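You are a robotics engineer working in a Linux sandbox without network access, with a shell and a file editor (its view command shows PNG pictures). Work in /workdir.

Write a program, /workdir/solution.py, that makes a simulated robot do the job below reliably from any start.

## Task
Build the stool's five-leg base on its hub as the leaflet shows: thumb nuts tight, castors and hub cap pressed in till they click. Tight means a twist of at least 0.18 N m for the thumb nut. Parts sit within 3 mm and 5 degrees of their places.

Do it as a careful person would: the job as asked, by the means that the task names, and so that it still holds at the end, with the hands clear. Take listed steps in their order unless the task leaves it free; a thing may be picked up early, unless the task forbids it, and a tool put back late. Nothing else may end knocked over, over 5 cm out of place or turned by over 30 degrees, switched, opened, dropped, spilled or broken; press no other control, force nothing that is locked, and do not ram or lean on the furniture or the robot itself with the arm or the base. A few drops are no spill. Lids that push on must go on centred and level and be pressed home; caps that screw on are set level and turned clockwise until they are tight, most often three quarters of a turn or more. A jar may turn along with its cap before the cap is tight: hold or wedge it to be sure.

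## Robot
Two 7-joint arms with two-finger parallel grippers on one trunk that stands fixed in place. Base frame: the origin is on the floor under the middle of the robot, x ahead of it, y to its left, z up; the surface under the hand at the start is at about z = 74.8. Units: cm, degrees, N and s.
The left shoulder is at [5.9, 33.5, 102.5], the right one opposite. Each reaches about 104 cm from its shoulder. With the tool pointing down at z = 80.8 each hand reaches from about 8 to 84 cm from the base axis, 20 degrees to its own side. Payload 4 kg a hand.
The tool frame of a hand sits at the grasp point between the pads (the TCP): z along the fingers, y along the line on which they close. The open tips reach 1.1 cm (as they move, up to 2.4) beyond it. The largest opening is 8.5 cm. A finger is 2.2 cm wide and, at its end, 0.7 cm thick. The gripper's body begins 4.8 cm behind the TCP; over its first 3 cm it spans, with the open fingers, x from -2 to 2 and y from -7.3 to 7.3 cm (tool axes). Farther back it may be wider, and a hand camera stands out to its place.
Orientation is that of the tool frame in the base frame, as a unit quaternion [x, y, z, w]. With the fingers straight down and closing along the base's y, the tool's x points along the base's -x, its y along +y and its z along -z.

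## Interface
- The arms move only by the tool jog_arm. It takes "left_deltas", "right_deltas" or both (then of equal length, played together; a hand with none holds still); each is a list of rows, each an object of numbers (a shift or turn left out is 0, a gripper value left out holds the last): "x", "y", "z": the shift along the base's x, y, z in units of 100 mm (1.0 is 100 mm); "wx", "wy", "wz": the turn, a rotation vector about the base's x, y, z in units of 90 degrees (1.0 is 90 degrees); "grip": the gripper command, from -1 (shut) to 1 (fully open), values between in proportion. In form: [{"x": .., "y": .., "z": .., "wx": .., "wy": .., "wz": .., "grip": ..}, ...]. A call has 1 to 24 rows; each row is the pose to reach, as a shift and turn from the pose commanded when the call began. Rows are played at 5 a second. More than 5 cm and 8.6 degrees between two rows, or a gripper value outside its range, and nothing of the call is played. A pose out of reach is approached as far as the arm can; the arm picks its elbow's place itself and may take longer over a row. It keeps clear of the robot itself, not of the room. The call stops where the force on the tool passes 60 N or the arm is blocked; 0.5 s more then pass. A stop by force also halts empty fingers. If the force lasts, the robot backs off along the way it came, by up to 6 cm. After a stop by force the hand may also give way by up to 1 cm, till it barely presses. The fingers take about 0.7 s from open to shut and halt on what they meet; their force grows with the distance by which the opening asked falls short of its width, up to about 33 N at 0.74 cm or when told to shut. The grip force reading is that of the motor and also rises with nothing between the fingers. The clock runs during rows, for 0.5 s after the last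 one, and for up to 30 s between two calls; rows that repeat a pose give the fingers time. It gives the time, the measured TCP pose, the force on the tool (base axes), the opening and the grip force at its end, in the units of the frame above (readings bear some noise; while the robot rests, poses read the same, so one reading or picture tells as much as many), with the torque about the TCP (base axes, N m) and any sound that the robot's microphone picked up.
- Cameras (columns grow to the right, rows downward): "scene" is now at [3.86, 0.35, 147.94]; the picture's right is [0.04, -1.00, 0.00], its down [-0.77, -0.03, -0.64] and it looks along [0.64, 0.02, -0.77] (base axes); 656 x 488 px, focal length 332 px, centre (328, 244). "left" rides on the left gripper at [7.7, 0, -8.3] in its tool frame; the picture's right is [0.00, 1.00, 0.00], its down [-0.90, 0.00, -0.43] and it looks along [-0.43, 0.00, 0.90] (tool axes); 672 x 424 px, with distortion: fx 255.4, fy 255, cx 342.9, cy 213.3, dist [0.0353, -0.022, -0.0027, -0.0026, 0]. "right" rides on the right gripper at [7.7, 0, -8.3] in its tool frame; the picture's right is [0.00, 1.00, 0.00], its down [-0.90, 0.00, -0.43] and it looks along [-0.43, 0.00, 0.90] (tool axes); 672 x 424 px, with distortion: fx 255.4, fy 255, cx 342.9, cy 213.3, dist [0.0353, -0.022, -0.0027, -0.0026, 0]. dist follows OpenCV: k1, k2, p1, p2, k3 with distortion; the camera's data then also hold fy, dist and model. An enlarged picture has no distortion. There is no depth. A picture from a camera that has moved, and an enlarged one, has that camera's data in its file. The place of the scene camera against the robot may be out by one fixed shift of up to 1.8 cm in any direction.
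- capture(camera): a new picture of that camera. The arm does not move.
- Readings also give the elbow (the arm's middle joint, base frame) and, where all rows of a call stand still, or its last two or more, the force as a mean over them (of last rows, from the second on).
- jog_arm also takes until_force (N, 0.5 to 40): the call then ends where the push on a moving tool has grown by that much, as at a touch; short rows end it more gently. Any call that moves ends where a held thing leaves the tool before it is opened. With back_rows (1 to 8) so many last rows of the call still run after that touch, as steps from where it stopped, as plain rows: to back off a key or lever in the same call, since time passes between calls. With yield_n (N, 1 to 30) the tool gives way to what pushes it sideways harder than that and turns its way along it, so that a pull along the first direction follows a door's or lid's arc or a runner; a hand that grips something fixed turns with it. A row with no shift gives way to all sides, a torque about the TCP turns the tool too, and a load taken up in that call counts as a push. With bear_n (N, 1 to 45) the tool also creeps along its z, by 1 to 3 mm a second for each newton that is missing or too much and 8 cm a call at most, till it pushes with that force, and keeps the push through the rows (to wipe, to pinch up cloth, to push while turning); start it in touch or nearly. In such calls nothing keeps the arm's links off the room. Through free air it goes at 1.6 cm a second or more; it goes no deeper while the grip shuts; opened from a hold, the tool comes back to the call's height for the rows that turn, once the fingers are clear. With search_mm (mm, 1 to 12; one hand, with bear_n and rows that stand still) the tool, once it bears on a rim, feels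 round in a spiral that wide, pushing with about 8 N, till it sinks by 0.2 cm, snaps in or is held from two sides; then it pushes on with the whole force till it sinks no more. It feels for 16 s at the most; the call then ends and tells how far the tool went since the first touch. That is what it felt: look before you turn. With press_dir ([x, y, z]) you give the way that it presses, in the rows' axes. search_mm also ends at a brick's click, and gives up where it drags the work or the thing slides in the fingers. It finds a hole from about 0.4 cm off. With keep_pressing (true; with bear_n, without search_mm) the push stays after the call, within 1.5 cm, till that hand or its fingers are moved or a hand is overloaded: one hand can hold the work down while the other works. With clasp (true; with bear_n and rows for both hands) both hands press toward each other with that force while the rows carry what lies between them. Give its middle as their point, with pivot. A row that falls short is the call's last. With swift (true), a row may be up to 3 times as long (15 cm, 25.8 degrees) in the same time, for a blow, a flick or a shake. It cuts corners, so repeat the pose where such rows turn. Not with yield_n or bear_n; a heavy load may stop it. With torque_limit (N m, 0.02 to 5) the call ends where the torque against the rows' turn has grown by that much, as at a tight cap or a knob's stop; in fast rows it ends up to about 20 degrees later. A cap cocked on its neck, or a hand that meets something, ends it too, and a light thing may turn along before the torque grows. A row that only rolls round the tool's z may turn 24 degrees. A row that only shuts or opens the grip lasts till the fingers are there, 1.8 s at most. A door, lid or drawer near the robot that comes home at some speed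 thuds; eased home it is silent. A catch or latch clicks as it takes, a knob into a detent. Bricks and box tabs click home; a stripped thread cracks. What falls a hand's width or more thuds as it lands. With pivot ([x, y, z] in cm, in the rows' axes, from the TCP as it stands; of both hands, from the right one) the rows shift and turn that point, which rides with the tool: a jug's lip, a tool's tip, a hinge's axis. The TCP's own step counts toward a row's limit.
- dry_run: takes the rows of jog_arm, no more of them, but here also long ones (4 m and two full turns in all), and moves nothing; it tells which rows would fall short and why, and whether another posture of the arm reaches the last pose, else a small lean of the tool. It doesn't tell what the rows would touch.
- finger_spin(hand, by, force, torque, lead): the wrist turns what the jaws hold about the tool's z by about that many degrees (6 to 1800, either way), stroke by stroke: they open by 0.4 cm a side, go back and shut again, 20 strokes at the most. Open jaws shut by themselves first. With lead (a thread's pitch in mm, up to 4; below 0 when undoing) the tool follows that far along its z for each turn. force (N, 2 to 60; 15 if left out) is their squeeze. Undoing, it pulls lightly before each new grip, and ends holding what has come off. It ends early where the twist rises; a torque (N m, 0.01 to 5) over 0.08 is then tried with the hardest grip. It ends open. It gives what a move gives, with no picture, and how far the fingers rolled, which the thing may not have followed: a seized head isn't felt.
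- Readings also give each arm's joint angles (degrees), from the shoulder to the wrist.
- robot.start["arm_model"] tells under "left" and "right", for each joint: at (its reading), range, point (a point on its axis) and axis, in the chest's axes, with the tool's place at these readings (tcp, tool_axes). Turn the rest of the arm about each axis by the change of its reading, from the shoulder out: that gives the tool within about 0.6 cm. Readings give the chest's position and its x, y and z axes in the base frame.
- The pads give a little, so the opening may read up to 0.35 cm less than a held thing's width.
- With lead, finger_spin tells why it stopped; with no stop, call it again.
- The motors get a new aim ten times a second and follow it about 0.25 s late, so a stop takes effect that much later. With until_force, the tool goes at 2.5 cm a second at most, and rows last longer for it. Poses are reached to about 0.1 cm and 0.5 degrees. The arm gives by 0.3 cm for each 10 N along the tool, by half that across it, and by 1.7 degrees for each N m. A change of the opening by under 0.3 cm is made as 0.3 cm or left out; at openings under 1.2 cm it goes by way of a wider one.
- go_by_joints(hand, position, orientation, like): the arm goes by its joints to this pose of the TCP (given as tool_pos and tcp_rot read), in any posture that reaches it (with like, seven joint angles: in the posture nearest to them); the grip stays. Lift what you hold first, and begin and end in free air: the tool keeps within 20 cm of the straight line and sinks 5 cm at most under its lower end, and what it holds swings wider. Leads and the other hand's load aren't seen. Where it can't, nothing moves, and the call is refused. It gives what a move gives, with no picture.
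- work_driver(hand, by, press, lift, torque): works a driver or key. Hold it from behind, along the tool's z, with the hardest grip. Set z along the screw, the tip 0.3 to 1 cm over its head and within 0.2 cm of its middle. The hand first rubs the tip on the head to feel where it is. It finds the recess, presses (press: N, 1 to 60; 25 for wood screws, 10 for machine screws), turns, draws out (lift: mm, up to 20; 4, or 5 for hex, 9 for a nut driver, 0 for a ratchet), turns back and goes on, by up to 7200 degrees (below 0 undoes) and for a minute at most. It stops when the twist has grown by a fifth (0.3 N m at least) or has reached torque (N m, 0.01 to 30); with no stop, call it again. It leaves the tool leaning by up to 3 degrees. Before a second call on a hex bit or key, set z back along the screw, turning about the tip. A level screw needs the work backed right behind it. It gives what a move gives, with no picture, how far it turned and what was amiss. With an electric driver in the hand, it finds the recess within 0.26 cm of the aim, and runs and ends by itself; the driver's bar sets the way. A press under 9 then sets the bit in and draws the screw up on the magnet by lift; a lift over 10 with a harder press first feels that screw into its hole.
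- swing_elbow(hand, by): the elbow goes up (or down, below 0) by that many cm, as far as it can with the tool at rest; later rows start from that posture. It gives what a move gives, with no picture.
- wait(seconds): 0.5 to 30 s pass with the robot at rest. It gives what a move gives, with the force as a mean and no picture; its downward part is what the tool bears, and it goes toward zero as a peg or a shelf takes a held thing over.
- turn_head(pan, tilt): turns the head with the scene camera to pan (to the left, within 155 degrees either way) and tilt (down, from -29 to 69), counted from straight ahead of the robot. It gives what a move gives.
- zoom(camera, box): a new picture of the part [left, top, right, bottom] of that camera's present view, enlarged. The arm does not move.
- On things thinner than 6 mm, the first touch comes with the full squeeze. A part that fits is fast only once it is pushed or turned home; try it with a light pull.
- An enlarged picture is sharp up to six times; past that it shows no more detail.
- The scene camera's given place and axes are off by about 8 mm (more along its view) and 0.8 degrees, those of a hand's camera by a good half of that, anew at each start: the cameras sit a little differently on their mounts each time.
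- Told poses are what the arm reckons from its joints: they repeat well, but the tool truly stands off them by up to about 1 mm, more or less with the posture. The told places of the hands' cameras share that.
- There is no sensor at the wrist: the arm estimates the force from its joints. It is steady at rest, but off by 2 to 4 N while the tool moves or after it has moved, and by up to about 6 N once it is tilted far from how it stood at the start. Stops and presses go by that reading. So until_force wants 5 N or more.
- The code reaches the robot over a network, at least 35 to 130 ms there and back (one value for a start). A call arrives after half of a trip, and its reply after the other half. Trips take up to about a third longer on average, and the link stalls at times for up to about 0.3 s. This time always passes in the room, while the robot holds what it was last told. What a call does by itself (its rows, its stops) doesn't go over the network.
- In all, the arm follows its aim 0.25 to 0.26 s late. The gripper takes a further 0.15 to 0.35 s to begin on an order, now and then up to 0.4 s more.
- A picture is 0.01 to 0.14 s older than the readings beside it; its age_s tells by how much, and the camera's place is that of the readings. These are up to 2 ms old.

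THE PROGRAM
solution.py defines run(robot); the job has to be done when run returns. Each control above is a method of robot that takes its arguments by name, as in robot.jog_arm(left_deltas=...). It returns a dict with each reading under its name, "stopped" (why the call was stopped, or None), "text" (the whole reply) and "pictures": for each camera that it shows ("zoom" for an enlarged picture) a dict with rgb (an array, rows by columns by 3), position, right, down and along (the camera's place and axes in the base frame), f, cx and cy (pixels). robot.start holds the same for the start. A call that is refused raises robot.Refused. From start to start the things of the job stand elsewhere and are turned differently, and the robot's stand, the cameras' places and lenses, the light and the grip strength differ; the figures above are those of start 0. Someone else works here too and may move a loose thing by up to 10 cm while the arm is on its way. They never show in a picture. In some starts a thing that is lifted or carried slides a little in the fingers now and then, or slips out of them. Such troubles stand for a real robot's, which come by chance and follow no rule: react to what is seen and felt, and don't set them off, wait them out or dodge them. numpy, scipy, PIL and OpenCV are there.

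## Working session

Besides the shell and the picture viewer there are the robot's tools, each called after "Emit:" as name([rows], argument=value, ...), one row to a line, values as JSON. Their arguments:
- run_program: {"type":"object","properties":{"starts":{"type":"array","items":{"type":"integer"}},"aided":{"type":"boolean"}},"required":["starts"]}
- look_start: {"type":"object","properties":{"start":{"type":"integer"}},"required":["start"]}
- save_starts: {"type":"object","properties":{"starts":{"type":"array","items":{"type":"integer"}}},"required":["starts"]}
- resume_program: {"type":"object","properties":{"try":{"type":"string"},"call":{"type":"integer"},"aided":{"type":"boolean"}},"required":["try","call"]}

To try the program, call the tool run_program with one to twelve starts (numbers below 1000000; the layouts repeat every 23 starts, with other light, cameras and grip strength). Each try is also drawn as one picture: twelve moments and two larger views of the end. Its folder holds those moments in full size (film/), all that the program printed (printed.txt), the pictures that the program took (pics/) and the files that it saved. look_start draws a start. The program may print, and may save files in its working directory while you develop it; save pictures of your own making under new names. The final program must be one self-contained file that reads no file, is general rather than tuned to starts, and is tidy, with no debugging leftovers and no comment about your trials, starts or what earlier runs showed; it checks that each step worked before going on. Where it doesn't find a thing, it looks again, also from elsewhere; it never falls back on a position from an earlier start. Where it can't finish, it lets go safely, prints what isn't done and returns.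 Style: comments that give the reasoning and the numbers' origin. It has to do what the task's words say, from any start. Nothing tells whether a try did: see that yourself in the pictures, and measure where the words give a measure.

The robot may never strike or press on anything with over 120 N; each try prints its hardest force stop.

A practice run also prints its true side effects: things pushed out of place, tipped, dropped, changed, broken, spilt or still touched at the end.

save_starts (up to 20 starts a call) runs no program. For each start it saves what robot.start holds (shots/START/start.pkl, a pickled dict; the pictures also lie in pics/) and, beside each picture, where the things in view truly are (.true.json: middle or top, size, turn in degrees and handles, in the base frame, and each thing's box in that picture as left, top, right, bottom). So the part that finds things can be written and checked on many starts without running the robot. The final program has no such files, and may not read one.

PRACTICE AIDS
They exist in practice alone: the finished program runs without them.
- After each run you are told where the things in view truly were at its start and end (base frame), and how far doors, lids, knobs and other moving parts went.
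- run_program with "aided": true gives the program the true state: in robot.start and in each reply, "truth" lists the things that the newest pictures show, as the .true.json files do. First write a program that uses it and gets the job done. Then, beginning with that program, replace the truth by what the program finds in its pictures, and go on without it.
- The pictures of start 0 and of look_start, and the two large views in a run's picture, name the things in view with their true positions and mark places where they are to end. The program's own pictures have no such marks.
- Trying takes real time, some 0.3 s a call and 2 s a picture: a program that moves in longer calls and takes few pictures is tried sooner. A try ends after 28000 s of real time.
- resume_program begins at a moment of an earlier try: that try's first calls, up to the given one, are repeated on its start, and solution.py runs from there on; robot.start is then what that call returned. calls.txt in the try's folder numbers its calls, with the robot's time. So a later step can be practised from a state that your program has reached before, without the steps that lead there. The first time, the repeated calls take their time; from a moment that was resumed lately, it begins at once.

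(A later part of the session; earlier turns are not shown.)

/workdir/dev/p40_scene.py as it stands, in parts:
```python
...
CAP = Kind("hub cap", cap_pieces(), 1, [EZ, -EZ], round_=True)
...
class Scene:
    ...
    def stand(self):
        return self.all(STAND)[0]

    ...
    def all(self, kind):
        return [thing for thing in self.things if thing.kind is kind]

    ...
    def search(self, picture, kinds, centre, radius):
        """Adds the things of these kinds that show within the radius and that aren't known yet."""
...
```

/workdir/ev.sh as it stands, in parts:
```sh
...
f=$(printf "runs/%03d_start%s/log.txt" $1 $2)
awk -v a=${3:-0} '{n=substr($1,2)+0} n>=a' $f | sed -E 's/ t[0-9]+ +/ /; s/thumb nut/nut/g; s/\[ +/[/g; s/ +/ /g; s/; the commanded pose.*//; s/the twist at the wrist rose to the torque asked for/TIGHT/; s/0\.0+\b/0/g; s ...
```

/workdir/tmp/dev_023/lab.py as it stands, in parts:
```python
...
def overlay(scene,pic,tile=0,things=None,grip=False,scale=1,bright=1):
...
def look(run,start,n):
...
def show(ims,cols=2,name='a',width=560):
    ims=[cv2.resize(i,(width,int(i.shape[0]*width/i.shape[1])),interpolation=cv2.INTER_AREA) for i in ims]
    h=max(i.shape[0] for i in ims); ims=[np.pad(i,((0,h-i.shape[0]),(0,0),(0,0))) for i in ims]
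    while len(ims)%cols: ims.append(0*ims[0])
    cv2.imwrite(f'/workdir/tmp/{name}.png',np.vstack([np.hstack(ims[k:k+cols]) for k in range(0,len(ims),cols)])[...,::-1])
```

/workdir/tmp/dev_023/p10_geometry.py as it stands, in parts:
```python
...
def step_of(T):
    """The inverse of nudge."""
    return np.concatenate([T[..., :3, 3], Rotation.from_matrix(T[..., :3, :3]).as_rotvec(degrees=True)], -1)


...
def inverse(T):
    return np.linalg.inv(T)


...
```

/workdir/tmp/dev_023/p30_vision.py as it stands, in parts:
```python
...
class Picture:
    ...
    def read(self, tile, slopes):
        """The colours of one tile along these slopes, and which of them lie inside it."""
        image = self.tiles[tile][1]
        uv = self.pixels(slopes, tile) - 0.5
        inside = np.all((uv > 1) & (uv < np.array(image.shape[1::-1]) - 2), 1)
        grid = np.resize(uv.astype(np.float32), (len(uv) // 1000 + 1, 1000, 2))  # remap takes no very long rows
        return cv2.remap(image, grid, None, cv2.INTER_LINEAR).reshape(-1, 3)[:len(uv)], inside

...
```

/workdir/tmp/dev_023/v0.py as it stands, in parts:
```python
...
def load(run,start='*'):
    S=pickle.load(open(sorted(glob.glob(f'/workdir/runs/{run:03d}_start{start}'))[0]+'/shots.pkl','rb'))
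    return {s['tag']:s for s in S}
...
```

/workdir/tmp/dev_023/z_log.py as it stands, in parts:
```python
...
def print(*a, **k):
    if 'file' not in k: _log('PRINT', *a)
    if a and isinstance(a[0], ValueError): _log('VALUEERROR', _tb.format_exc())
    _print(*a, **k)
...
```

```bash
cd /workdir; for d in runs/02[1-4]_start*; do echo -n "$d: "; awk '/TRANSFER.*hub cap.*-> hub/{f=1} f&&/lower|sits|heard/{print}' $d/log.txt | head -5 | sed -E 's/ t[0-9]+ +/ /; s/ +/ /g; s/F \[.*//; s/#[0-9]+//' | awk '/heard/{printf "%s|",$2} /lower/{printf "low %s|",$0} /sits/{printf "%s",$0; exit}' | sed -E 's/\[ /[/g' | cut -c1-150; echo; done
```

```text
runs/021_start21: low  lower True [0. 0. 0.33 0.14 0.15 0.11] |snap| sits True e0.88 [-0.01 -0.06 0.25] 1.0 

runs/021_start22: low  lower True [-0.01 0.01 0.33 0.35 0.23 0.05] |snap| sits True e0.90 [-0.02 -0.04 0.23] 1.4 

runs/021_start23: low  lower True [0.03 -0.03 0.34 -0.01 0.14 0.11] |snap| sits True e0.88 [-0.04 0.01 0.2 ] 1.6 

runs/021_start35: low  lower True [-0.03 -0.01 0.35 0.26 -0.03 -0.26] |snap| sits True e0.88 [-0.03 -0.02 0.24] 1.1 

runs/021_start36: snap|low  lower True [-0. 0.04 0.27 0.16 0.18 -0.07] | sits True e0.90 [-0.03 -0.02 0.25] 1.1 

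runs/021_start37: low  lower True [0.03 -0.01 0.39 -0.27 0.09 -0. ] |snap| sits True e0.88 [-0.04 -0.03 0.26] 0.9 

runs/021_start40: low  lower True [0.02 -0.01 0.33 0.25 0.14 0. ] |snap| sits True e0.89 [-0. 0. 0.22] 1.6 

runs/021_start41: low  lower True [-0.05 0.02 0.35 0.09 0.52 -0. ] |snap| sits True e0.91 [-0. -0.02 0.21] 1.3 

runs/021_start42: low  lower True [0.06 -0.06 0.41 0.11 -0.2 -0.06] |snap| sits True e0.90 [-0. 0.06 0.25] 0.9 

runs/022_start47: low  lower True [0.05 -0. 0.35 0.09 0.01 0. ] |snap| sits True e0.94 [-0.02 -0.02 0.2 ] 1.5 

runs/022_start48: 
runs/022_start49: low  lower True [-0.01 -0.02 0.34 0.07 0.3 0. ] |snap| sits True e0.92 [-0.03 0.03 0.25] 0.9 

runs/022_start50: low  lower True [0.04 -0.01 0.37 0.01 -0.26 0.11] |snap| sits True e0.93 [0.05 -0.02 0.25] 1.2 

runs/022_start51: low  lower True [0.04 0.03 0.4 0.33 0.18 -0.11] |snap| sits True e0.89 [0.07 0. 0.24] 1.5 

runs/022_start52: low  lower True [0.03 -0.04 0.32 -0.1 -0.05 -0. ] |snap| sits True e0.93 [0. -0.01 0.25] 1.2 

runs/022_start53: low  lower True [0.02 -0.01 0.35 0.02 -0.32 0. ] |snap| sits True e0.93 [0.04 0.04 0.22] 1.1 

runs/022_start54: low  lower True [-0.06 0. 0.4 0.12 -0.89 0.19] |snap| sits True e0.91 [-0.01 -0.04 0.27] 0.4 

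runs/022_start55: low  lower True [-0.01 0. 0.38 -0.13 -0.02 0.23] |snap| sits True e0.88 [-0.01 -0. 0.22] 1.3 

runs/022_start56: 
runs/022_start57: low  lower True [-0.01 -0. 0.36 -0.06 -0.02 -0.07] |snap| sits True e0.89 [0. 0. 0.24] 0.6 

runs/022_start61: low  lower True [0.04 0.02 0.32 -0.14 0.06 -0. ] |snap| sits True e0.89 [0.05 0.01 0.24] 1.5 

runs/023_start62: low  lower True [0.06 0.02 0.39 -0.29 -0.21 -0.11] |snap| sits True e0.95 [0.03 0.01 0.27] 1.7 

runs/023_start64: low  lower True [-0.01 0.02 0.35 -0.19 -0.07 0.11] |snap| sits True e0.87 [-0.01 -0.01 0.28] 1.5 

runs/023_start66: low  lower True [0.05 0.03 0.33 -0.15 -0.22 -0.16] |snap| sits True e0.92 [0.01 -0.02 0.22] 1.5 

runs/023_start68: low  lower True [0.05 -0.01 0.36 0.44 1.39 0.82] |snap| sits True e0.90 [0.01 -0.02 0.25] 1.3 

runs/023_start71: low  lower True [-0.02 0.01 0.38 0.18 -0.1 0.13] |snap| sits True e0.90 [-0.01 -0. 0.23] 1.6 

runs/023_start73: 
runs/023_start79: 
runs/023_start81: 
runs/023_start84: low  lower True [-0.03 0.03 0.41 0.1 -0.1 0.05] |snap| sits True e0.87 [-0.02 0.01 0.25] 0.1 

runs/024_start101: low  lower True [0.05 0. 0.37 -0.16 -0.24 -0.12] |snap| sits True e0.91 [-0.01 -0. 0.24] 1.3 

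runs/024_start104: low  lower True [0.01 0.03 0.39 0.08 0.01 -0.15] |snap| sits True e0.91 [0.01 -0.04 0.27] 1.4 

runs/024_start107: low  lower True [-0.03 0.01 0.35 0.13 0.13 0.19] |snap| sits True e0.90 [-0.05 0.01 0.18] 0.3 

runs/024_start110: low  lower True [0.01 -0.05 0.31 -0.05 0.18 0. ] |snap| sits True e0.87 [-0.01 -0.06 0.2 ] 1.2 

runs/024_start112: low  lower True [0.02 0.05 0.4 0.15 0.1 0.22] |snap| sits True e0.93 [-0. -0.02 0.18] 0.6 

runs/024_start118: low  lower True [0. -0.02 0.36 -0.04 0.01 -0.11] |snap| sits True e0.90 [-0.01 -0.01 0.22] 1.4 

runs/024_start73: low  lower True [0.01 -0.02 0.32 0.29 0.15 0. ] |snap| sits True e0.90 [-0.02 0. 0.16] 1.3 

runs/024_start79: snap|low  lower True [0.01 -0.01 0.24 -0.46 0.27 -0.12] | sits False e0.87 [0. -0.02 0.3 ] 1.3 

runs/024_start81: 
```

```bash
cd /workdir; cat dev/p00_head.py dev/p20_shapes.py
```

```text
"""Builds the five-leg base of a stool on its hub: legs, clamp ring, thumb nuts, castors, hub cap.

The cameras give no depth, so every thing is a small painted mesh that is fitted to the pictures. The head
finds what is on the table; the hand cameras, set right on the hub, then look at each part before it is
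taken, while it hangs over its place, and after it has been let go. A planner chooses one move at a time
from what was last seen. A part that lies wrongly, that somebody has moved or that has slipped out of
the fingers is therefore no special case: it is stood up on the way, in the kit's rail or on the table.
"""

import collections
import contextlib
import copy
import functools
import itertools

import cv2
import numpy as np
from scipy import ndimage
from scipy.linalg import block_diag
from scipy.spatial.transform import Rotation


# ----------------------------------------------------------------------------------------------
# The things of the job. Their sizes were measured in enlarged pictures of the hand cameras.
# ----------------------------------------------------------------------------------------------

FIFTHS = turn(EZ, 72.0 * np.arange(5))
HUB_HEIGHT = 3.6  # of the hub's disc over the table
STUD_CIRCLE, STUD_TOP, TUBE_TOP = 5.2, 3.7, 3.95  # a radius, and two heights over the disc
LEG_LENGTH, LEG_HEIGHT = 12.8, 2.4  # from hole to hole, and upright
RING_PLATE = 0.4  # its thickness
STEM_OFFSET, STEM_COLLAR, STEM_LENGTH = 1.7, 2.85, 1.92  # a castor's collar lies so far beside and under its axle
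STEM_MIDDLE = np.array([-STEM_OFFSET, 0, -STEM_COLLAR - STEM_LENGTH / 2])
CAP_PLUG = 0.87  # how deep the cap goes into the hub's tube
RAIL_TOP = 3.2  # of the kit's rail over the table
RAIL_HOLES = pose([(7.5 * k, 0, RAIL_TOP) for k in range(-2, 3)])


def stand_pieces():
    """The hub on its jig. The origin is on top of the disc, and x points to a stud."""
    floor = 1.2 - HUB_HEIGHT
    corner = [(15.78 + 3 * np.cos(a), 3 * np.sin(a), 0) for a in np.radians([-36, -18, 0, 18, 36])]
    hub = [(0, -0.4), (7.05, -0.4), (7.05, 0), (2.36, 0), (2.36, TUBE_TOP), (1.93, TUBE_TOP), (1.93, 0), (0, 0)]
    pieces = [lathe(hub, STEEL), prism(carried(FIFTHS, corner).reshape(-1, 3)[:, :2], -HUB_HEIGHT, floor, WOOD)]
    for at in FIFTHS:
        pieces += [rod(0.29, 0, STUD_TOP, STEEL, 10, at @ shift(STUD_CIRCLE)),
                   block((14.9, 16.33), (-1.67, 1.67), (floor, 0), WOOD, at)]
        for side in (1, -1):
            pieces += [block((4.6, 6.58), (1.69 * side, 1.9 * side), (0, 0.97), STEEL, at),
                       block((14.9, 16.33), (1.4 * side, 1.73 * side), (0, 0.9), WOOD, at)]
    return pieces


def kit_pieces():
    """The kit's board, with a rail that has holes for castors, two bars for the ring, and pins for nuts."""
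    pieces = [block((-18, 18), (-19.95, 3.3), (0, 0.8), WOOD), block((-16.5, 16.5), (-1.5, 1.5), (0.8, RAIL_TOP), WOOD)]
    pieces += [rod(0.6, 1, RAIL_TOP + 0.01, BLACK, 28, shift(*hole[:2, 3])) for hole in RAIL_HOLES]
    pieces += [block((x - 0.5, x + 0.5), (-19, -7), (0.8, 1.6), WOOD) for x in (-14, -6)]
    pins = [(1.6, -9), (7.7, -9), (13.8, -9), (1.6, -16), (7.7, -16)]
    return pieces + [rod(0.25, 0.8, 1.4, WOOD, 6, shift(x, y)) for x, y in pins]


def leaflet_pieces():
    """A card on a stand that leans back. Its face is cut into strips, so that the height map follows its slope."""
    side = [*np.linspace((0.15, 0), (26.5, 15.2), 17), (26.3, 15.5), (0, 18)]
    return [prism(side, -21.2, 21.2, PAPER, pose(rotation=np.array([EZ, EX, EY]).T))]


def leg_pieces():
    """The origin is at the bottom of the small hole, x points to the tip, and the ribs are up."""
    end = [(1.6 * np.cos(a), 1.6 * np.sin(a)) for a in np.radians(np.linspace(90, 270, 13))]
    pockets = [[(1.62, 1.2), (1.62, -1.29), (2.96, -1.24)], [(1.88, 1.28), (3.27, -1.22), (4.58, 1.17)],
               [(3.57, -1.21), (6.18, -1.09), (4.92, 1.16)], [(5.25, 1.14), (6.55, -1.15), (7.8, 1.02)],
               [(6.95, -1.06), (9.38, -0.95), (8.2, 1.1)], [(8.63, 0.99), (9.85, -1.05), (11.0, 0.88)],
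               [(10.32, -0.9), (11.38, -0.86), (11.38, 0.87)]]
    top = LEG_HEIGHT - 0.1, LEG_HEIGHT + 0.01
    return [prism(end + [(1.6, -1.6), (11.8, -1.14), (11.8, 1.14), (1.6, 1.6)], 0, LEG_HEIGHT, DARK),
            rod(1.35, 0, LEG_HEIGHT, DARK, 24, shift(LEG_LENGTH)),
            rod(0.345, -0.01, top[1], BLACK, 12), rod(0.575, *top, BLACK, 12, shift(LEG_LENGTH)),
            *(prism(pocket, *top, BLACK) for pocket in pockets)]


def ring_pieces():
    """The origin is under the middle, and x points to a hole. Open sheets leave the holes free."""
    t = RING_PLATE
    pieces = [lathe([(5.65, 0), (6.8, 0), (6.8, t), (5.65, t)], STEEL, 60),
              lathe([(4.75, t), (2.86, t), (2.86, 1.2), (2.45, 1.2), (2.45, 0), (4.75, 0)], STEEL, 40)]
    for at in FIFTHS:
        pieces += [lathe([(0.95, t), (0.36, t), (0.36, 0), (0.95, 0)], STEEL, 16, at=at @ shift(STUD_CIRCLE)),
                   lathe([(5.7, t), (4.7, t)], STEEL, 6, (6, 66), at),
                   lathe([(4.7, 0), (5.7, 0)], STEEL, 6, (6, 66), at)]
    return pieces


def nut_pieces():
    """The origin is under the brass sleeve. The ten shallow lobes of the knob are replaced by their mean radius."""
    profile = [(0, 0), (0.68, 0), (0.68, 1.19), (1.325, 1.19), (1.325, 2.4), (0, 2.4)]
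    return [lathe(profile, [BRASS, BRASS, RED, RED, RED], 44)]


def castor_pieces():
    """The origin is in the middle of the twin wheel, y along its axle; the stem points down, at x < 0."""
    axle = turn(EX, -90)
    half = [(1.77, 0.46), (2.0, 0.46), (2.0, 1.9), (1.92, 2.08), (1.74, 2.16), (1.475, 2.16), (0, 2.2)]
    paints = [GREY] * 5 + [DARK]
    tip = -STEM_COLLAR - STEM_LENGTH
    stem = [(0, tip), (0.445, tip), (0.545, tip + 0.12), (0.545, -STEM_COLLAR), (0.83, -STEM_COLLAR),
            (0.83, -2.56), (0.83, 0.04), (0, 0.04)]
    hood = [(2.05, -2.07), (2.3, -2.07), (2.3, 2.07), (2.05, 2.07), (2.05, -2.07)]
    return [lathe([(r, -y) for r, y in half[::-1]] + half, paints[::-1] + [DARK] + paints, 28, at=axle),
            lathe(hood, DARK, 14, (5.7, 174.3), axle),
            lathe(stem, [STEEL] * 5 + [DARK] * 2, 16, at=shift(-STEM_OFFSET))]


def cap_pieces():
    """The origin is under the plug."""
    profile = [(0, 0), (1.85, 0), (1.85, CAP_PLUG), (2.35, CAP_PLUG), (2.35, 1.65), (2.15, 1.8), (0, 1.8)]
    return [lathe(profile, BLUE, 32)]


def finger_joint(opening):
    """A finger swings on a link of 5.715 cm: where that link ends (y, z in the tool frame), and its angle."""
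    angle = np.arcsin(opening / 11.43 - 0.094)
    return np.array([1.27 + 5.715 * np.sin(angle), 5.715 * np.cos(angle) - 7.72]), angle


def fingertip(opening):
    """How far the fingers reach beyond the TCP: as the task says, 1.1 cm when open and 2.4 when shut."""
    return finger_joint(opening)[0][1] + 4.45


def finger_pieces(opening):
    """Both fingers with their links, drawn in the plane in which they swing."""
    joint, angle = finger_joint(opening)
    pad, tip = opening / 2, fingertip(opening)
    outer = joint + (1.79, -0.65)
    knuckle = np.array([3.06, -8.37]) + 3.17 * np.array([np.sin(angle + 0.99), np.cos(angle + 0.99)])

    def link(a, b, half):
        along = unit(b - a) * half
        across = np.array([-along[1], along[0]])
        return [a - along - across, b + along - across, b + along + across, a - along + across]

    plates = [([(pad, tip - 3.75), (pad + 0.75, tip - 3.75), (pad + 0.75, tip), (pad, tip)], 1.1),
              ([joint + (-0.6, -0.5), outer + (0.5, -0.5), outer + (0.5, 0.5), (pad + 1.5, tip - 2.3),
                (pad + 0.75, tip - 1.7), (pad + 0.2, tip - 3.75)], 1.35),
              (link(np.array([1.27, -7.72]), joint, 0.55), 1.95),
              (link(knuckle, outer, 0.55), 1.35), (link(np.array([3.06, -8.37]), knuckle, 0.6), 1.35)]
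    plane = pose(rotation=np.array([EY, EZ, EX]).T)
    return [prism(outline, -half, half, GRIPPER, turn(EZ, side) @ plane)
            for outline, half in plates for side in (0, 180)]


def body_pieces():
    """The gripper's body, the hand camera on its bracket, and the wrist."""
    return [block((-2, 2), (-3.8, 3.8), (-9, -6.2), GRIPPER), rod(3.9, -14.5, -8, GRIPPER, 12),
            block((3, 9.6), (-2.4, 2.4), (-12.5, -8.6), GRIPPER), rod(4.6, -33, -14.5, GRIPPER, 12),
            block((3, 8.5), (-4.8, 4.8), (-19, -14), GRIPPER)]


@functools.lru_cache(None)
def gripper_shape(opening):
    return Shape(finger_pieces(opening) + body_pieces())
```

```bash
cd /workdir; cat > tmp/c1.py <<'E'
exec(open('/workdir/dev/lab.py').read())
ims=[]
for run,start,n in ((24,79,1120),(24,79,1291)):
    sc,pic,d=look(run,start,n)
    cap=sc.all(CAP)[0]
    print(step_of(inverse(sc.stand.pose)@cap.pose), [t for t in d['truth'] if t['name'] in('hub cap','stool hub','hub')] )
    ims+= [overlay(sc,pic,1,things=[],scale=2,bright=1.3), overlay(sc,pic,1,things=[cap,sc.stand],scale=2,bright=1.3)]
show(ims,2,width=800)
print(set(t['name'] for t in d['truth']))
E
python tmp/c1.py
```

```text
[ 0.01  0.04  3.06 -0.   -0.   14.89] []
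[ 0.    0.    3.08  0.   -0.    0.  ] []
{'stool leg', 'thumb nut', 'stool castor', 'clamp ring'}
```

View /workdir/tmp/a.png

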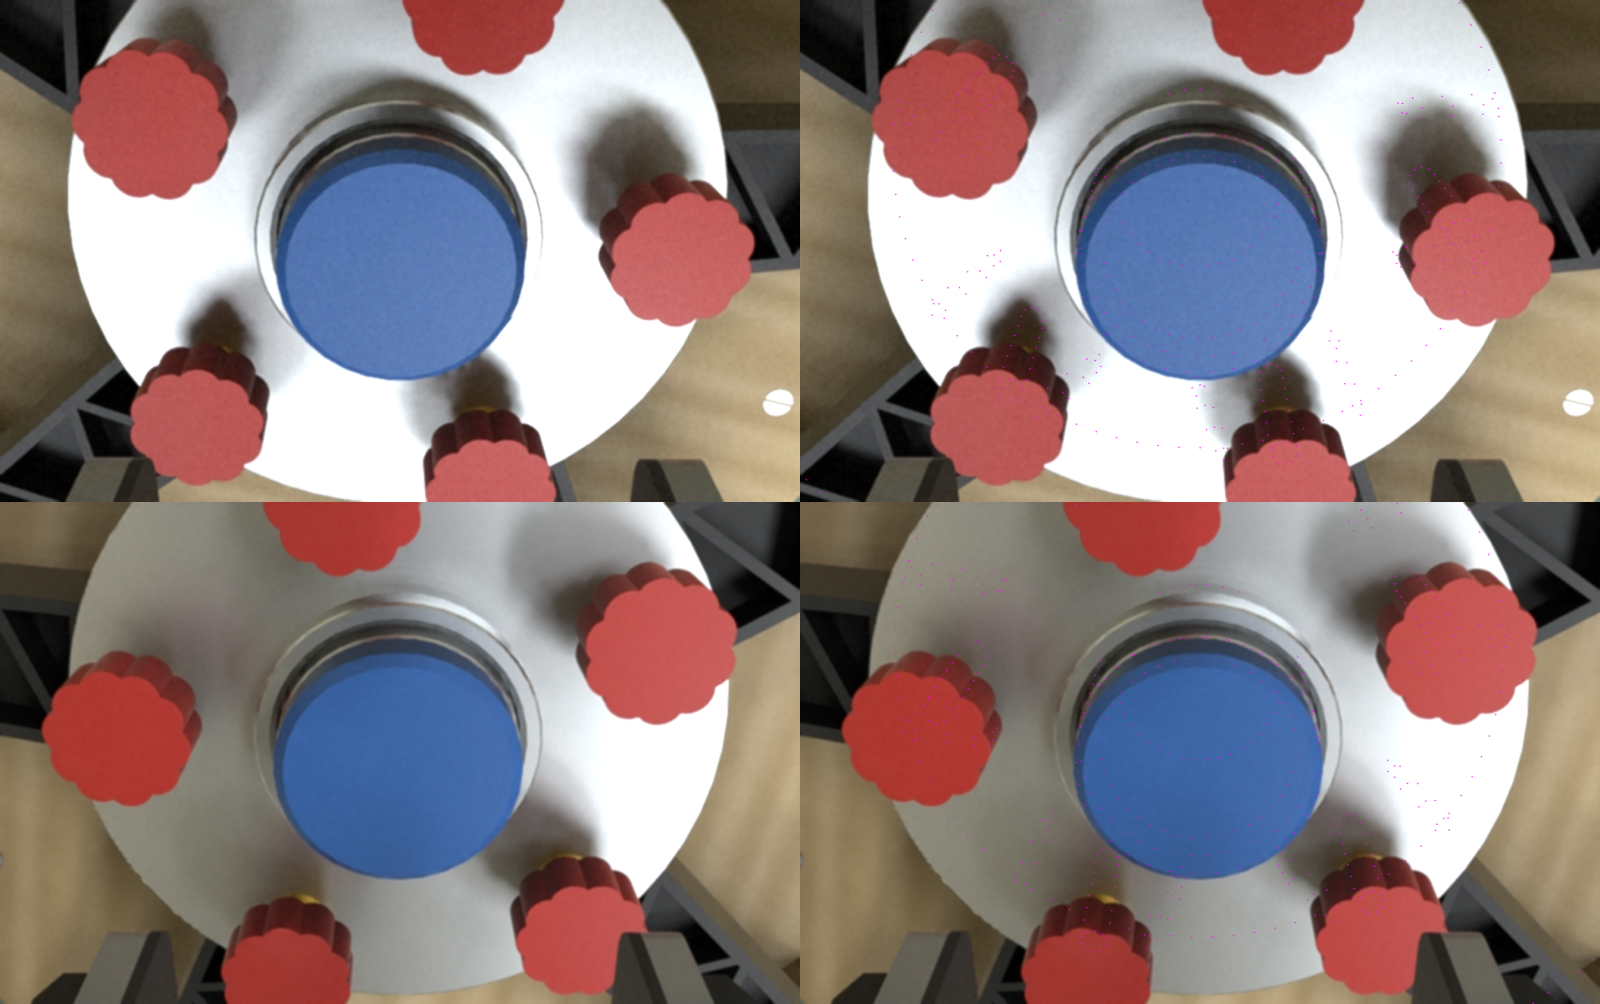

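```bash
cd /workdir; grep -n -E "TRANSFER.*castor.*stool leg|heard|lower|in hand|sits|PRINT" runs/024_start79/log.txt | sed -E 's/ t[0-9]+ +/ /; s/ +/ /g; s/\[ /[/g' | awk -F'#' '{n=$2+0} n>=860 && n<1100' | cut -c1-170
```

```text
237:#867 in hand [0.11 -0. -0.11 0.02 -0. -0.66] goal [0.01 0.05 0.01] true[-0.02 0.1 -0.05]/1
238:#870 lower True [0.05 0.01 0.16 -0.11 0.19 -0.1 ] F [-0.4, -0.8, 0.3]
239:#871 heard snap
240:#876 sits True e0.88 [0.01 -0.07 0.06] 1.2 true[-0.09 0.07 -0.07]/0
248:#902 in hand [0.02 0. -0.12 -0.12 0.19 -0.42] goal [-0.05 0.05 0.01] true[0.04 -0.03 -0.07]/0
249:#905 lower True [-0.06 0.02 0.18 0.13 0.36 0.25] F [1.9, -1.5, 0.8]
250:#906 heard snap
251:#911 sits True e0.45 [-0.01 -0.03 0.04] 1.7 true[0.06 -0.1 -0.06]/0
255:#932 in hand [-0.01 -0.03 -0.05 -0.17 0.05 0.61] goal [0.04 0. 0. ] true[0.05 0.06 0.01]/1
256:#935 lower True [-0.01 -0. 0. -0.47 0.36 -0.03] F [-3.0, -1.1, 3.4]
260:#960 in hand [0.08 0. -0.08 -0.16 -0.03 0.79] goal [0.11 -0.04 0. ] true[-0.14 0.01 -0.04]/1
261:#963 lower True [-0.02 -0.05 0.25 0. -0.05 0.03] F [0.4, 1.3, 1.7]
262:#964 heard snap
263:#969 sits True e0.88 [-0. -0.01 0.1 ] 1.4 true[-0.11 -0.11 -0.06]/0
271:#994 in hand [-0. -0.03 -0.1 -0.23 0.04 0.2 ] goal [-0.02 -0.07 0. ] true[-0.01 -0.01 -0.01]/0
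272:#997 lower True [-0.01 -0.01 -0.05 -0.12 0.05 0.29] F [-4.7, -1.2, 7.3]
286:#1026 in hand [0.08 -0.01 -0.02 -0.02 0.48 -0.64] goal [0.06 0. 0. ] true[-0.06 -0.08 -0. ]/0
287:#1029 lower True [0.03 -0.02 0.01 -0.1 -0.02 0.05] F [-4.1, -2.6, 1.2]
296:#1049 in hand [0.07 -0.01 -0.06 -0.05 0.4 -0.03] goal [0.02 -0.02 0. ] true[-0.17 -0.03 -0.08]/1
297:#1052 lower True [-0.03 -0.04 0.09 -0.03 0.18 -0.11] F [-3.2, -0.4, 2.4]
301:#1074 in hand [0.01 0. -0.18 -0.1 0. 0.71] goal [0.01 -0.06 0.01] true[-0.15 -0.01 -0.08]/0
302:#1077 lower True [0.03 0.02 0.23 -0.05 -0.02 -0.05] F [-1.3, -0.8, 2.5]
303:#1078 heard snap
304:#1083 sits True e0.77 [0.04 -0.01 0.15] 1.0 true[-0.06 0.01 -0.06]/0
306:#1087 sits True e0.85 [0.06 -0.03 0.04] 0.3 true[0.03 0. -0.01]/0
307:#1087 sits True e0.77 [-0.03 -0.05 0.01] 0.4 true[-0.08 -0.01 -0.01]/0
308:#1087 sits True e0.88 [0.09 -0.06 0.07] 2.1 true[0.09 -0.03 -0.01]/0
309:#1087 sits True e0.79 [0.08 0.04 0. ] 0.4 true[-0.02 -0.02 -0.01]/0
310:#1087 sits True e0.83 [0.03 -0.03 -0.06] 0.4 true[-0.07 0.04 -0.01]/0
311:#1087 sits True e0.84 [0. -0.03 -0.07] 0.6 true[-0.06 0.06 -0.01]/0
312:#1087 sits True e0.86 [-0.04 -0.02 -0.1 ] 1.6 true[-0.04 0.05 -0.01]/0
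313:#1087 sits True e0.88 [0.03 0.01 -0.05] 0.4 true[-0.05 0.05 -0.01]/0
314:#1087 sits True e0.90 [0.05 -0.03 -0.08] 0.7 true[-0.06 -0.01 -0.01]/0
315:#1087 sits True e0.81 [0.1 -0.02 0.04] 2.4 true[0.02 0.12 0.04]/0
316:#1087 sits True e0.56 [-0.02 -0. -0.02] 1.2 true[0.01 -0.05 -0.06]/0
317:#1087 sits True e0.80 [0.05 -0.01 0.07] 0.8 true[-0. -0.15 -0.06]/0
318:#1087 sits True e0.80 [0.09 0.02 0.07] 1.2 true[-0.06 -0.04 -0.06]/0
```

```bash
cd /workdir; grep -E "TRANSFER.*castor|heard|lower|in hand|sits|PRINT|stuck|stopped|take" runs/024_start79/log.txt | sed -E 's/ t[0-9]+ +/ /; s/ +/ /g; s/\[ /[/g' | awk -F'#' '{n=$2+0} n>=700 && n<868' | cut -c1-170 | grep -v "e0\.[0-9]* .*true.*review"
```

```text
#702 in hand [-0.04 -0.01 0.05 -0.02 0.53 -0.21] goal [0. 0. 0.] true[-0.07 0.03 -0.11]/1
#705 lower True [-0.01 -0.06 0.17 0.15 -0.01 0.03] F [2.0, 2.7, 0.3]
#729 in hand [0. -0.02 0.02 0.03 -0.23 0. ] goal [-0.03 -0. -0. ] true[-0.02 0.05 -0.01]/1
#732 lower True [-0.04 -0.06 0.64 -0.06 0.3 0.41] F [-0.2, -0.6, 0.9]
#738 sits True e0.79 [0.03 -0. 0.06] 0.6 true[-0.02 0.05 -0. ]/0
#762 in hand [0.02 -0.02 -0.06 -0.07 -0.02 -0.18] goal [0. 0. 0.] true[-0.11 0.02 -0.13]/90
#765 lower True [0.03 0.05 -0.01 0.06 -0.18 -0.23] F [0.3, -0.5, 5.3]
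#787 in hand [0.04 0.02 0.13 -0. -0.03 -0.02] goal [0. 0. 0.] true[-0.02 -0. -0.03]/0
#790 lower True [0.01 0.04 -0.04 -0.02 0.59 0.15] F [-3.4, -1.6, 6.0]
#813 in hand [0.04 0. 0.03 0. -0.1 0. ] goal [-0.05 0.02 0.01] true[-0.01 0.05 -0.05]/1
#816 lower True [-0.01 -0.03 0.62 -0.23 -0.36 0.11] F [-0.5, -1.1, -0.1]
#822 sits True e0.77 [0.03 -0. 0.06] 0.5 true[-0.01 -0.03 -0.01]/0
#825 sits True e0.87 [0.08 -0.06 0.04] 0.2 true[0.03 0. -0.01]/0
#825 sits True e0.78 [-0.01 -0.08 -0. ] 0.1 true[-0.08 -0.01 -0.01]/0
#825 sits True e0.88 [0.11 -0.09 0.1 ] 1.8 true[0.09 -0.03 -0.01]/0
#825 sits True e0.81 [0.1 0.01 0.01] 0.2 true[-0.02 -0.02 -0.01]/0
#825 sits True e0.83 [0.05 -0.05 -0.04] 0.2 true[-0.07 0.04 -0.01]/0
#825 sits True e0.81 [0.02 -0.06 -0.08] 0.7 true[-0.06 0.06 -0.01]/0
#825 sits True e0.85 [-0.01 -0.04 -0.06] 1.0 true[-0.04 0.05 -0.01]/0
#825 sits True e0.87 [0.05 -0.01 -0.04] 0.1 true[-0.05 0.05 -0.01]/0
#825 sits True e0.88 [0.08 -0.05 -0.06] 0.7 true[-0.06 -0.01 -0.01]/0
#831 TRANSFER right castor[59.8 -25. 78.6]/3 e0.76 -> leg[44. -12. 83.] c-1.3 w4.4+2.0 lean 3/0
#842 in hand [0.02 0.02 -0.04 0.05 0.11 -0.76] goal [-0.08 0.09 0. ] true[0.07 0.11 -0.01]/1
#845 lower True [0. 0.02 0.12 0.13 0.29 -0.19] F [-0.7, -0.5, 2.2]
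#846 heard snap
#851 sits True e0.54 [0.01 0.01 0.07] 0.5 true[0.03 0.13 -0.06]/0
#856 TRANSFER right castor[70.7 -24.6 78.6]/3 e0.78 -> leg[66. -19. 83.] c-0.4 w4.4+2.0 lean 3/0
#867 in hand [0.11 -0. -0.11 0.02 -0. -0.66] goal [0.01 0.05 0.01] true[-0.02 0.1 -0.05]/1
```

```bash
cd /workdir; cat > tmp/c2.py <<'E'
import pickle,glob,numpy as np,sys
run,start,x,y=int(sys.argv[1]),sys.argv[2],float(sys.argv[3]),float(sys.argv[4])
last=None
for f in sorted(glob.glob(f'/workdir/runs/{run:03d}_start{start}/look*.pkl')):
    d=pickle.load(open(f,'rb'))
    for t in d['truth'] or []:
        if t['name']=='stool castor' and np.hypot(t['centre'][0]-x,t['centre'][1]-y)<3:
            s=str({k:v for k,v in t.items() if k not in('name','box','size','boxes')})
            if s!=last: print(f[-8:-4],s)
            last=s
E
python tmp/c2.py 24 79 44 -12; grep -E "TRANSFER|inspect|PRINT|heard" runs/024_start79/log.txt | sed -E 's/ t[0-9]+ +/ /; s/ +/ /g; s/\[ /[/g' | awk -F'#' '{n=$2+0} n>=845 && n<1090' | cut -c1-150
```

```text
0842 {'centre': [44.2, -12.0, 85.4], 'yaw': -144.0, 'tilt': 1, 'foot_top_z': [82.0, 88.9]}
0851 {'centre': [44.1, -11.9, 81.4], 'yaw': -144.0, 'tilt': 0, 'foot_top_z': [78.0, 84.9]}
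#846 heard snap
#851 inspect right castor[70.7 -24.6 78.6]/3 e0.83 -> leg[66. -19. 83.] c1.1 w4.4+2.0 lean 3/0
#856 TRANSFER right castor[70.7 -24.6 78.6]/3 e0.78 -> leg[66. -19. 83.] c-0.4 w4.4+2.0 lean 3/0
#871 heard snap
#876 inspect right castor[48.2 -25. 78.6]/3 e0.90 -> leg[44. 11. 83.] c1.2 w4.4+2.0 lean 3/0
#878 inspect right castor[48.2 -25. 78.6]/3 e0.90 -> leg[44. 11. 83.] c2.5 w4.4+2.0 lean 12/15
#880 inspect left castor[48.2 -25. 78.6]/3 e0.90 -> leg[44. 11. 83.] c2.6 w4.4+2.0 lean 12/15
#890 TRANSFER left castor[48.3 -25. 78.6]/3 e0.80 -> leg[44. 11. 83.] c0.3 w4.4+2.0 lean 12/15
#906 heard snap
#911 inspect right castor[75.1 -51.1 76.3]/90 e0.74 -> kit[53. -24. 80.] c6.8 w4.8+2.0 lean 30/60
#919 TRANSFER right castor[75.1 -51.1 76.3]/90 e0.74 -> kit[53. -24. 80.] c5.2 w4.8+2.0 lean 30/60
#939 inspect left castor[52.7 -24.3 78.7]/0 e0.55 -> leg[66. 18. 83.] c2.1 w4.4+2.0 lean 15/15
#948 TRANSFER left castor[52.6 -24.1 78.6]/3 e0.85 -> leg[66. 18. 83.] c-0.2 w4.4+2.0 lean 18/15
#964 heard snap
#969 inspect right castor[67.2 -37.4 77. ]/90 e0.65 -> kit[53. -24. 80.] c10.3 w4.3+2.0 lean 30/64
#976 TRANSFER right castor[67.1 -37.5 77. ]/90 e0.86 -> kit[53. -24. 80.] c7.3 w4.3+2.0 lean 30/64
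#978 TRANSFER right castor[67.1 -37.5 77. ]/90 e0.86 -> kit[52. -25. 80.] c7.9 w4.3+2.0 lean 30/64
#980 TRANSFER right castor[67.1 -37.5 77. ]/90 e0.86 -> kit[53. -24. 80.] c8.3 w4.3+2.0 lean 30/64
#1001 inspect right castor[53.2 -23.7 78.7]/0 e0.55 -> leg[80. -0. 83.] c3.5 w4.4+2.0 lean 30/30
#1007 TRANSFER right castor[53.1 -23.4 78.6]/3 e0.70 -> leg[80. -0. 83.] c1.8 w4.4+2.0 lean 27/30
#1009 inspect right castor[53.1 -23.4 78.6]/3 e0.70 -> leg[80. -0. 83.] c3.6 w4.4+2.0 lean 27/30
#1011 TRANSFER right castor[53.1 -23.4 78.6]/3 e0.70 -> leg[80. -0. 83.] c9.8 w4.4+2.0 lean 27/30
#1013 inspect right castor[53.1 -23.4 78.6]/3 e0.70 -> leg[80. -0. 83.] c11.6 w4.4+2.0 lean 27/30
#1015 TRANSFER right castor[53.1 -23.4 78.6]/3 e0.70 -> kit[62. -23. 80.] c3.3 w4.4+2.0 lean 27/30
#1033 inspect right castor[62.1 -23.3 78.6]/3 e0.76 -> leg[80. -0. 83.] c3.2 w4.4+2.0 lean 27/30
#1035 inspect right castor[62.1 -23.3 78.6]/3 e0.76 -> leg[80. -0. 83.] c11.2 w4.4+2.0 lean 27/30
#1037 TRANSFER right castor[62.1 -23.3 78.6]/3 e0.76 -> kit[77. -23. 80.] c3.3 w4.4+2.0 lean 27/30
#1056 inspect right castor[77.5 -23.5 78.6]/3 e0.73 -> leg[80. -0. 83.] c3.1 w4.4+2.0 lean 27/30
#1062 TRANSFER right castor[77.4 -23.6 78.6]/3 e0.92 -> leg[80. -0. 83.] c1.6 w4.4+2.0 lean 27/30
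#1078 heard snap
#1087 inspect right hub cap[75.1 -42. 75.7]/0 e0.85 -> hub[60. -0. 81.] c1.2 w4.7+2.0 lean 0/0
#1089 inspect right hub cap[75.1 -42. 75.7]/0 e0.85 -> hub[60. -0. 81.] c1.2 w4.7+2.0 lean 0/0
```

```bash
cd /workdir; python tmp/c2.py 24 79 66 -19; grep -E "^(93[0-9]|99[0-9]|100[0-9]|102[0-9]|103[0-2]|104[0-9]|105[0-5]|106[3-9]) " runs/024_start79/calls.log | grep -v -E "capture|zoom|dry" | cut -c1-150 | sed -E 's/q\[[^]]*\]?//' | head -50
```

```text
0012 {'centre': [67.6, -20.9, 76.9], 'yaw': -116.0, 'tilt': 98, 'foot_top_z': [73.6, 80.1]}
0867 {'centre': [66.2, -19.2, 85.4], 'yaw': -72.0, 'tilt': 1, 'foot_top_z': [81.9, 88.8]}
0876 {'centre': [66.1, -19.1, 81.4], 'yaw': -73.0, 'tilt': 0, 'foot_top_z': [78.0, 84.9]}
1049 {'centre': [66.2, -19.1, 81.5], 'yaw': -68.0, 'tilt': 0, 'foot_top_z': [78.0, 84.9]}
930 t2489 jog_arm right 19  p[52.03, -25.36, 84.12] F[-2.5, 0.1, 2.0] T[-0.24, 0.26, -0.1] w4.84   
933 t2491 jog_arm right 5 {'until_force': 8} p[52.13, -25.23, 82.78] F[-2.7, -0.4, 1.6] T[-0.13, 0.14, -0.12] w4.84  
934 t2492 jog_arm right 1  p[52.1, -25.36, 82.75] F[-2.4, -0.4, 1.5] T[-0.08, 0.2, -0.14] w4.84   
935 t2496 jog_arm right 17 {'until_force': 6} p[52.11, -25.29, 80.29] F[-3.0, -1.1, 3.4] T[-0.18, 0.27, -0.02] w4.84 
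936 t2497 jog_arm right 1  grip 5.7 p[52.11, -25.29, 80.29] F[-2.5, -1.1, 3.2] T[-0.16, 0.24, -0.03] w5.72   
937 t2500 jog_arm right 10  p[48.64, -31.35, 84.28] F[-2.3, -1.2, 1.2] T[0.13, 0.2, -0.25] w5.72   
990 t2590 jog_arm right 20  p[59.44, -32.6, 85.52] F[-3.3, -0.2, -0.3] T[0.19, -0.14, -0.2] w4.28   
991 t2594 jog_arm right 20  p[54.97, -28.88, 85.42] F[-3.4, -1.7, 2.0] T[0.14, 0.05, -0.06] w4.28   
992 t2599 jog_arm right 19  p[50.94, -25.59, 84.71] F[-3.7, -1.5, 2.2] T[-0.05, 0.2, -0.08] w4.28   
995 t2601 jog_arm right 5 {'until_force': 8} p[51.02, -25.57, 83.16] F[-3.8, -1.1, 1.9] T[-0.04, 0.27, -0.05] w4.28 
996 t2602 jog_arm right 1  p[51.0, -25.43, 83.23] F[-3.2, -0.8, 2.1] T[-0.1, 0.27, -0.15] w4.28   
997 t2606 jog_arm right 17 {'until_force': 6} p[51.03, -25.55, 80.71] F[-4.7, -1.2, 7.3] T[0.14, 0.09, -0.12] w4.28 
998 t2607 jog_arm right 1  grip 5.2 p[51.03, -25.55, 80.71] F[-3.5, -1.3, 1.1] T[0.11, 0.14, -0.13] w5.28   
999 t2610 jog_arm right 10  p[46.13, -30.87, 83.92] F[-2.9, -0.6, 1.6] T[0.04, 0.31, -0.19] w5.24   
1003 t2612 jog_arm right 1  grip 6.4 p[46.15, -30.83, 83.9] F[-2.9, -0.6, 1.6] T[0.04, 0.31, -0.2] w6.44   
1004 t2616 jog_arm right 19  p[50.84, -29.34, 85.84] F[-2.2, 0.9, 2.0] T[-0.1, -0.09, -0.16] w6.44   
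1005 t2620 jog_arm right 18  p[55.56, -27.81, 87.86] F[-1.9, 0.8, 0.9] T[-0.2, -0.08, -0.14] w6.44   
1022 t2631 jog_arm right 1  grip 0.0 p[53.38, -23.94, 80.91] F[-4.2, -0.3, 3.6] T[0.05, -0.46, -0.26] w4.4   
1023 t2633 jog_arm right 5 {'until_force': 11} p[53.37, -23.95, 82.33] F[-2.7, 0.6, -1.3] T[-0.01, -0.26, -0.35] w4.4 
1024 t2638 jog_arm right 20  p[61.76, -24.1, 84.89] F[-2.1, -0.4, 0.6] T[-0.04, -0.06, -0.14] w4.4   
1027 t2640 jog_arm right 5 {'until_force': 8} p[61.84, -24.14, 83.39] F[-5.2, -1.0, 1.2] T[0.0, -0.14, -0.02] w4.4   
1028 t2640 jog_arm right 1  p[61.83, -24.14, 83.3] F[-5.1, -1.1, 0.2] T[-0.05, -0.15, -0.02] w4.4   
1029 t2644 jog_arm right 16 {'until_force': 6} p[61.88, -24.04, 80.96] F[-4.1, -2.6, 1.2] T[-0.12, -0.23, -0.12] w4.4 
1030 t2646 jog_arm right 1  grip 5.3 p[61.9, -23.91, 80.9] F[-1.3, 0.5, 2.6] T[-0.12, -0.01, -0.09] w5.28   
1031 t2648 jog_arm right 11  p[60.86, -27.89, 87.83] F[-1.6, 0.4, 0.2] T[0.0, -0.02, -0.28] w5.28   
1040 t2652 jog_arm right 1  p[61.05, -27.17, 87.49] F[-3.0, 0.1, 0.9] T[-0.06, -0.24, -0.2] w6.4   
1041 t2657 jog_arm right 22 {'until_force': 8} p[61.9, -23.82, 80.88] F[-3.5, -0.8, 2.1] T[0.08, -0.27, -0.1] w6.4   
1042 t2658 jog_arm right 1  p[61.91, -23.84, 80.9] F[-3.5, -0.7, 2.0] T[0.07, -0.27, -0.09] w6.4   
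1045 t2660 jog_arm right 1  grip 0.0 p[61.9, -23.84, 80.92] F[-3.4, -0.7, 2.2] T[0.06, -0.26, -0.09] w4.4   
1046 t2662 jog_arm right 5 {'until_force': 11} p[61.93, -23.86, 82.37] F[-2.4, 0.7, 0.9] T[-0.11, -0.13, -0.24] w4.4  
1047 t2665 jog_arm right 11  p[77.01, -24.18, 84.83] F[-2.5, 0.7, 0.8] T[-0.12, -0.12, -0.17] w4.4   
1050 t2667 jog_arm right 5 {'until_force': 8} p[77.03, -24.18, 83.31] F[-2.6, -0.9, 0.9] T[0.0, -0.15, -0.1] w4.4   
1051 t2668 jog_arm right 1  p[77.05, -24.07, 83.37] F[-2.6, -0.7, 1.0] T[-0.04, -0.15, -0.14] w4.4   
1052 t2672 jog_arm right 17 {'until_force': 6} p[77.08, -24.18, 81.0] F[-3.2, -0.4, 2.4] T[-0.04, -0.09, -0.12] w4.4  s
1053 t2673 jog_arm right 1  grip 5.3 p[77.09, -24.19, 80.99] F[-3.0, -0.8, 1.9] T[0.03, -0.1, -0.12] w5.28   
1054 t2676 jog_arm right 10  p[75.13, -27.7, 87.88] F[-2.5, -0.3, 0.8] T[0.09, -0.05, -0.26] w5.28   
1063 t2685 swing_elbow right  {'by': 15} p[75.39, -27.16, 87.97] F[-0.8, -0.4, 2.1] T[-0.05, 0.14, -0.02] w6.4   {'rig
1065 t2686 jog_arm right 1  p[75.39, -27.11, 87.55] F[-2.2, -0.2, 2.1] T[-0.08, -0.02, -0.02] w6.4   
1066 t2692 jog_arm right 22 {'until_force': 8} p[77.05, -24.15, 80.88] F[-2.2, -0.5, 1.3] T[0.05, -0.18, -0.13] w6.4  
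1067 t2692 jog_arm right 1  p[77.21, -24.09, 80.8] F[-2.1, -0.4, 1.2] T[0.08, -0.19, -0.07] w6.4   
```

```bash
cd /workdir; cat > tmp/c3.py <<'E'
import glob,re,numpy as np
A=[]
for f in sorted(glob.glob('/workdir/runs/02[1-4]_start*/log.txt')):
    L=open(f).read().split('\n')
    idx=[i for i,l in enumerate(L) if l.endswith('review')]
    if not any('base is built' in l for l in L): continue
    for i in idx[-2:]:
        S=[l for l in L[i+1:i+20] if ' sits ' in l and l.split()[0]==L[i+1].split()[0]]
        for l in S:
            m=re.search(r'\] (\d+\.\d) true\[(.*)\]',l)
            if m:
                d=np.array(m[2].split(),float)
                if -0.075<d[2]<-0.045 or True: A.append((float(m[1]),f.split('/')[-2],d[2],S.index(l),len(S)))
C=[a for a in A if a[3]>=a[4]-6 and a[3]>=8]
print(len(C),np.percentile([a[0] for a in C],[50,90,95,99,100])); print(sorted(C)[-12:])
E
python tmp/c3.py; sed -n '/^class Heights/,/^class /p' dev/p40_scene.py | head -70
```

```text
331 [0.9 1.6 1.8 2.  2.8]
[(1.9, '021_start21', np.float64(-0.16), 9, 13), (1.9, '022_start53', np.float64(-0.08), 9, 13), (1.9, '022_start54', np.float64(-0.14), 10, 13), (1.9, '023_start66', np.float64(0.03), 10, 13), (1.9, '024_start104', np.float64(0.0), 10, 14), (1.9, '024_start104', np.float64(0.05), 8, 14), (1.9, '024_start110', np.float64(-0.03), 9, 14), (2.0, '021_start35', np.float64(0.01), 12, 13), (2.0, '022_start52', np.float64(-0.04), 10, 13), (2.2, '021_start41', np.float64(-0.13), 10, 14), (2.4, '024_start79', np.float64(0.04), 9, 13), (2.8, '024_start79', np.float64(0.04), 9, 14)]
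class Heights:
    """A map of the top of everything. What lies under an overhang counts as filled."""

    CELL, CELLS = 0.2, 750  # enough for the table, however it is turned

    def __init__(self, scene, things):
        self.scene, self.things, self.table_height = scene, things, scene.table_height
        self.corner = scene.table.mean(0) - self.CELL * self.CELLS / 2
        self.top = np.full((self.CELLS, self.CELLS), scene.table_height, np.float32)
        # The wall is right behind the table.
        axes = turn(EZ, scene.facing)[:2, :2]
        wall = np.array([(0, -300), (300, -300), (300, 300), (0, 300)]) + ((scene.table @ axes[:, 0]).max(), 0)
        cv2.fillConvexPoly(self.top, self.cell(wall @ axes.T).astype(np.int32), 200)
        quads = np.concatenate([carried(t.pose, t.kind.shape.quads[t.kind.shape.normals @ t.pose[2, :3] > 0.01])
                                for t in things] + [np.zeros((0, 4, 3))])
        # The upward faces are painted from the lowest to the highest, and then the rail's holes are sunk.
        heights, corners = quads[..., 2].max(1), np.round(16 * self.cell(quads)).astype(np.int32)
        for k in np.argsort(heights):
            cv2.fillConvexPoly(self.top, corners[k], float(heights[k]), shift=4)
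        for kit in (thing for thing in things if thing.kind is KIT):
            for hole in (kit.pose @ RAIL_HOLES)[:, :3, 3]:
                cv2.circle(self.top, np.round(self.cell(hole)).astype(int).tolist(), 3, hole[2] - STEM_LENGTH, -1)
        self.grown = {0: self.top}

    def loose(self):
        """The same map without the fixed things."""
        return Heights(self.scene, [thing for thing in self.things if not thing.fixed])

    def cell(self, points):
        return (points[..., :2] - self.corner) / self.CELL

    def rise(self, points, margin=0):
        """How far the points lie under the map, with everything grown sideways by the margin (or shrunk)."""
        if margin not in self.grown:
            size = 2 * round(abs(margin) / self.CELL) + 1
            disc = cv2.getStructuringElement(cv2.MORPH_ELLIPSE, (size, size))
            self.grown[margin] = (cv2.dilate if margin > 0 else cv2.erode)(self.top, disc)
        x, y = np.moveaxis((self.cell(points) + 0.5).astype(int), -1, 0)
        return self.grown[margin][y.clip(0, self.CELLS - 1), x.clip(0, self.CELLS - 1)] - points[..., 2]


class Scene:
```

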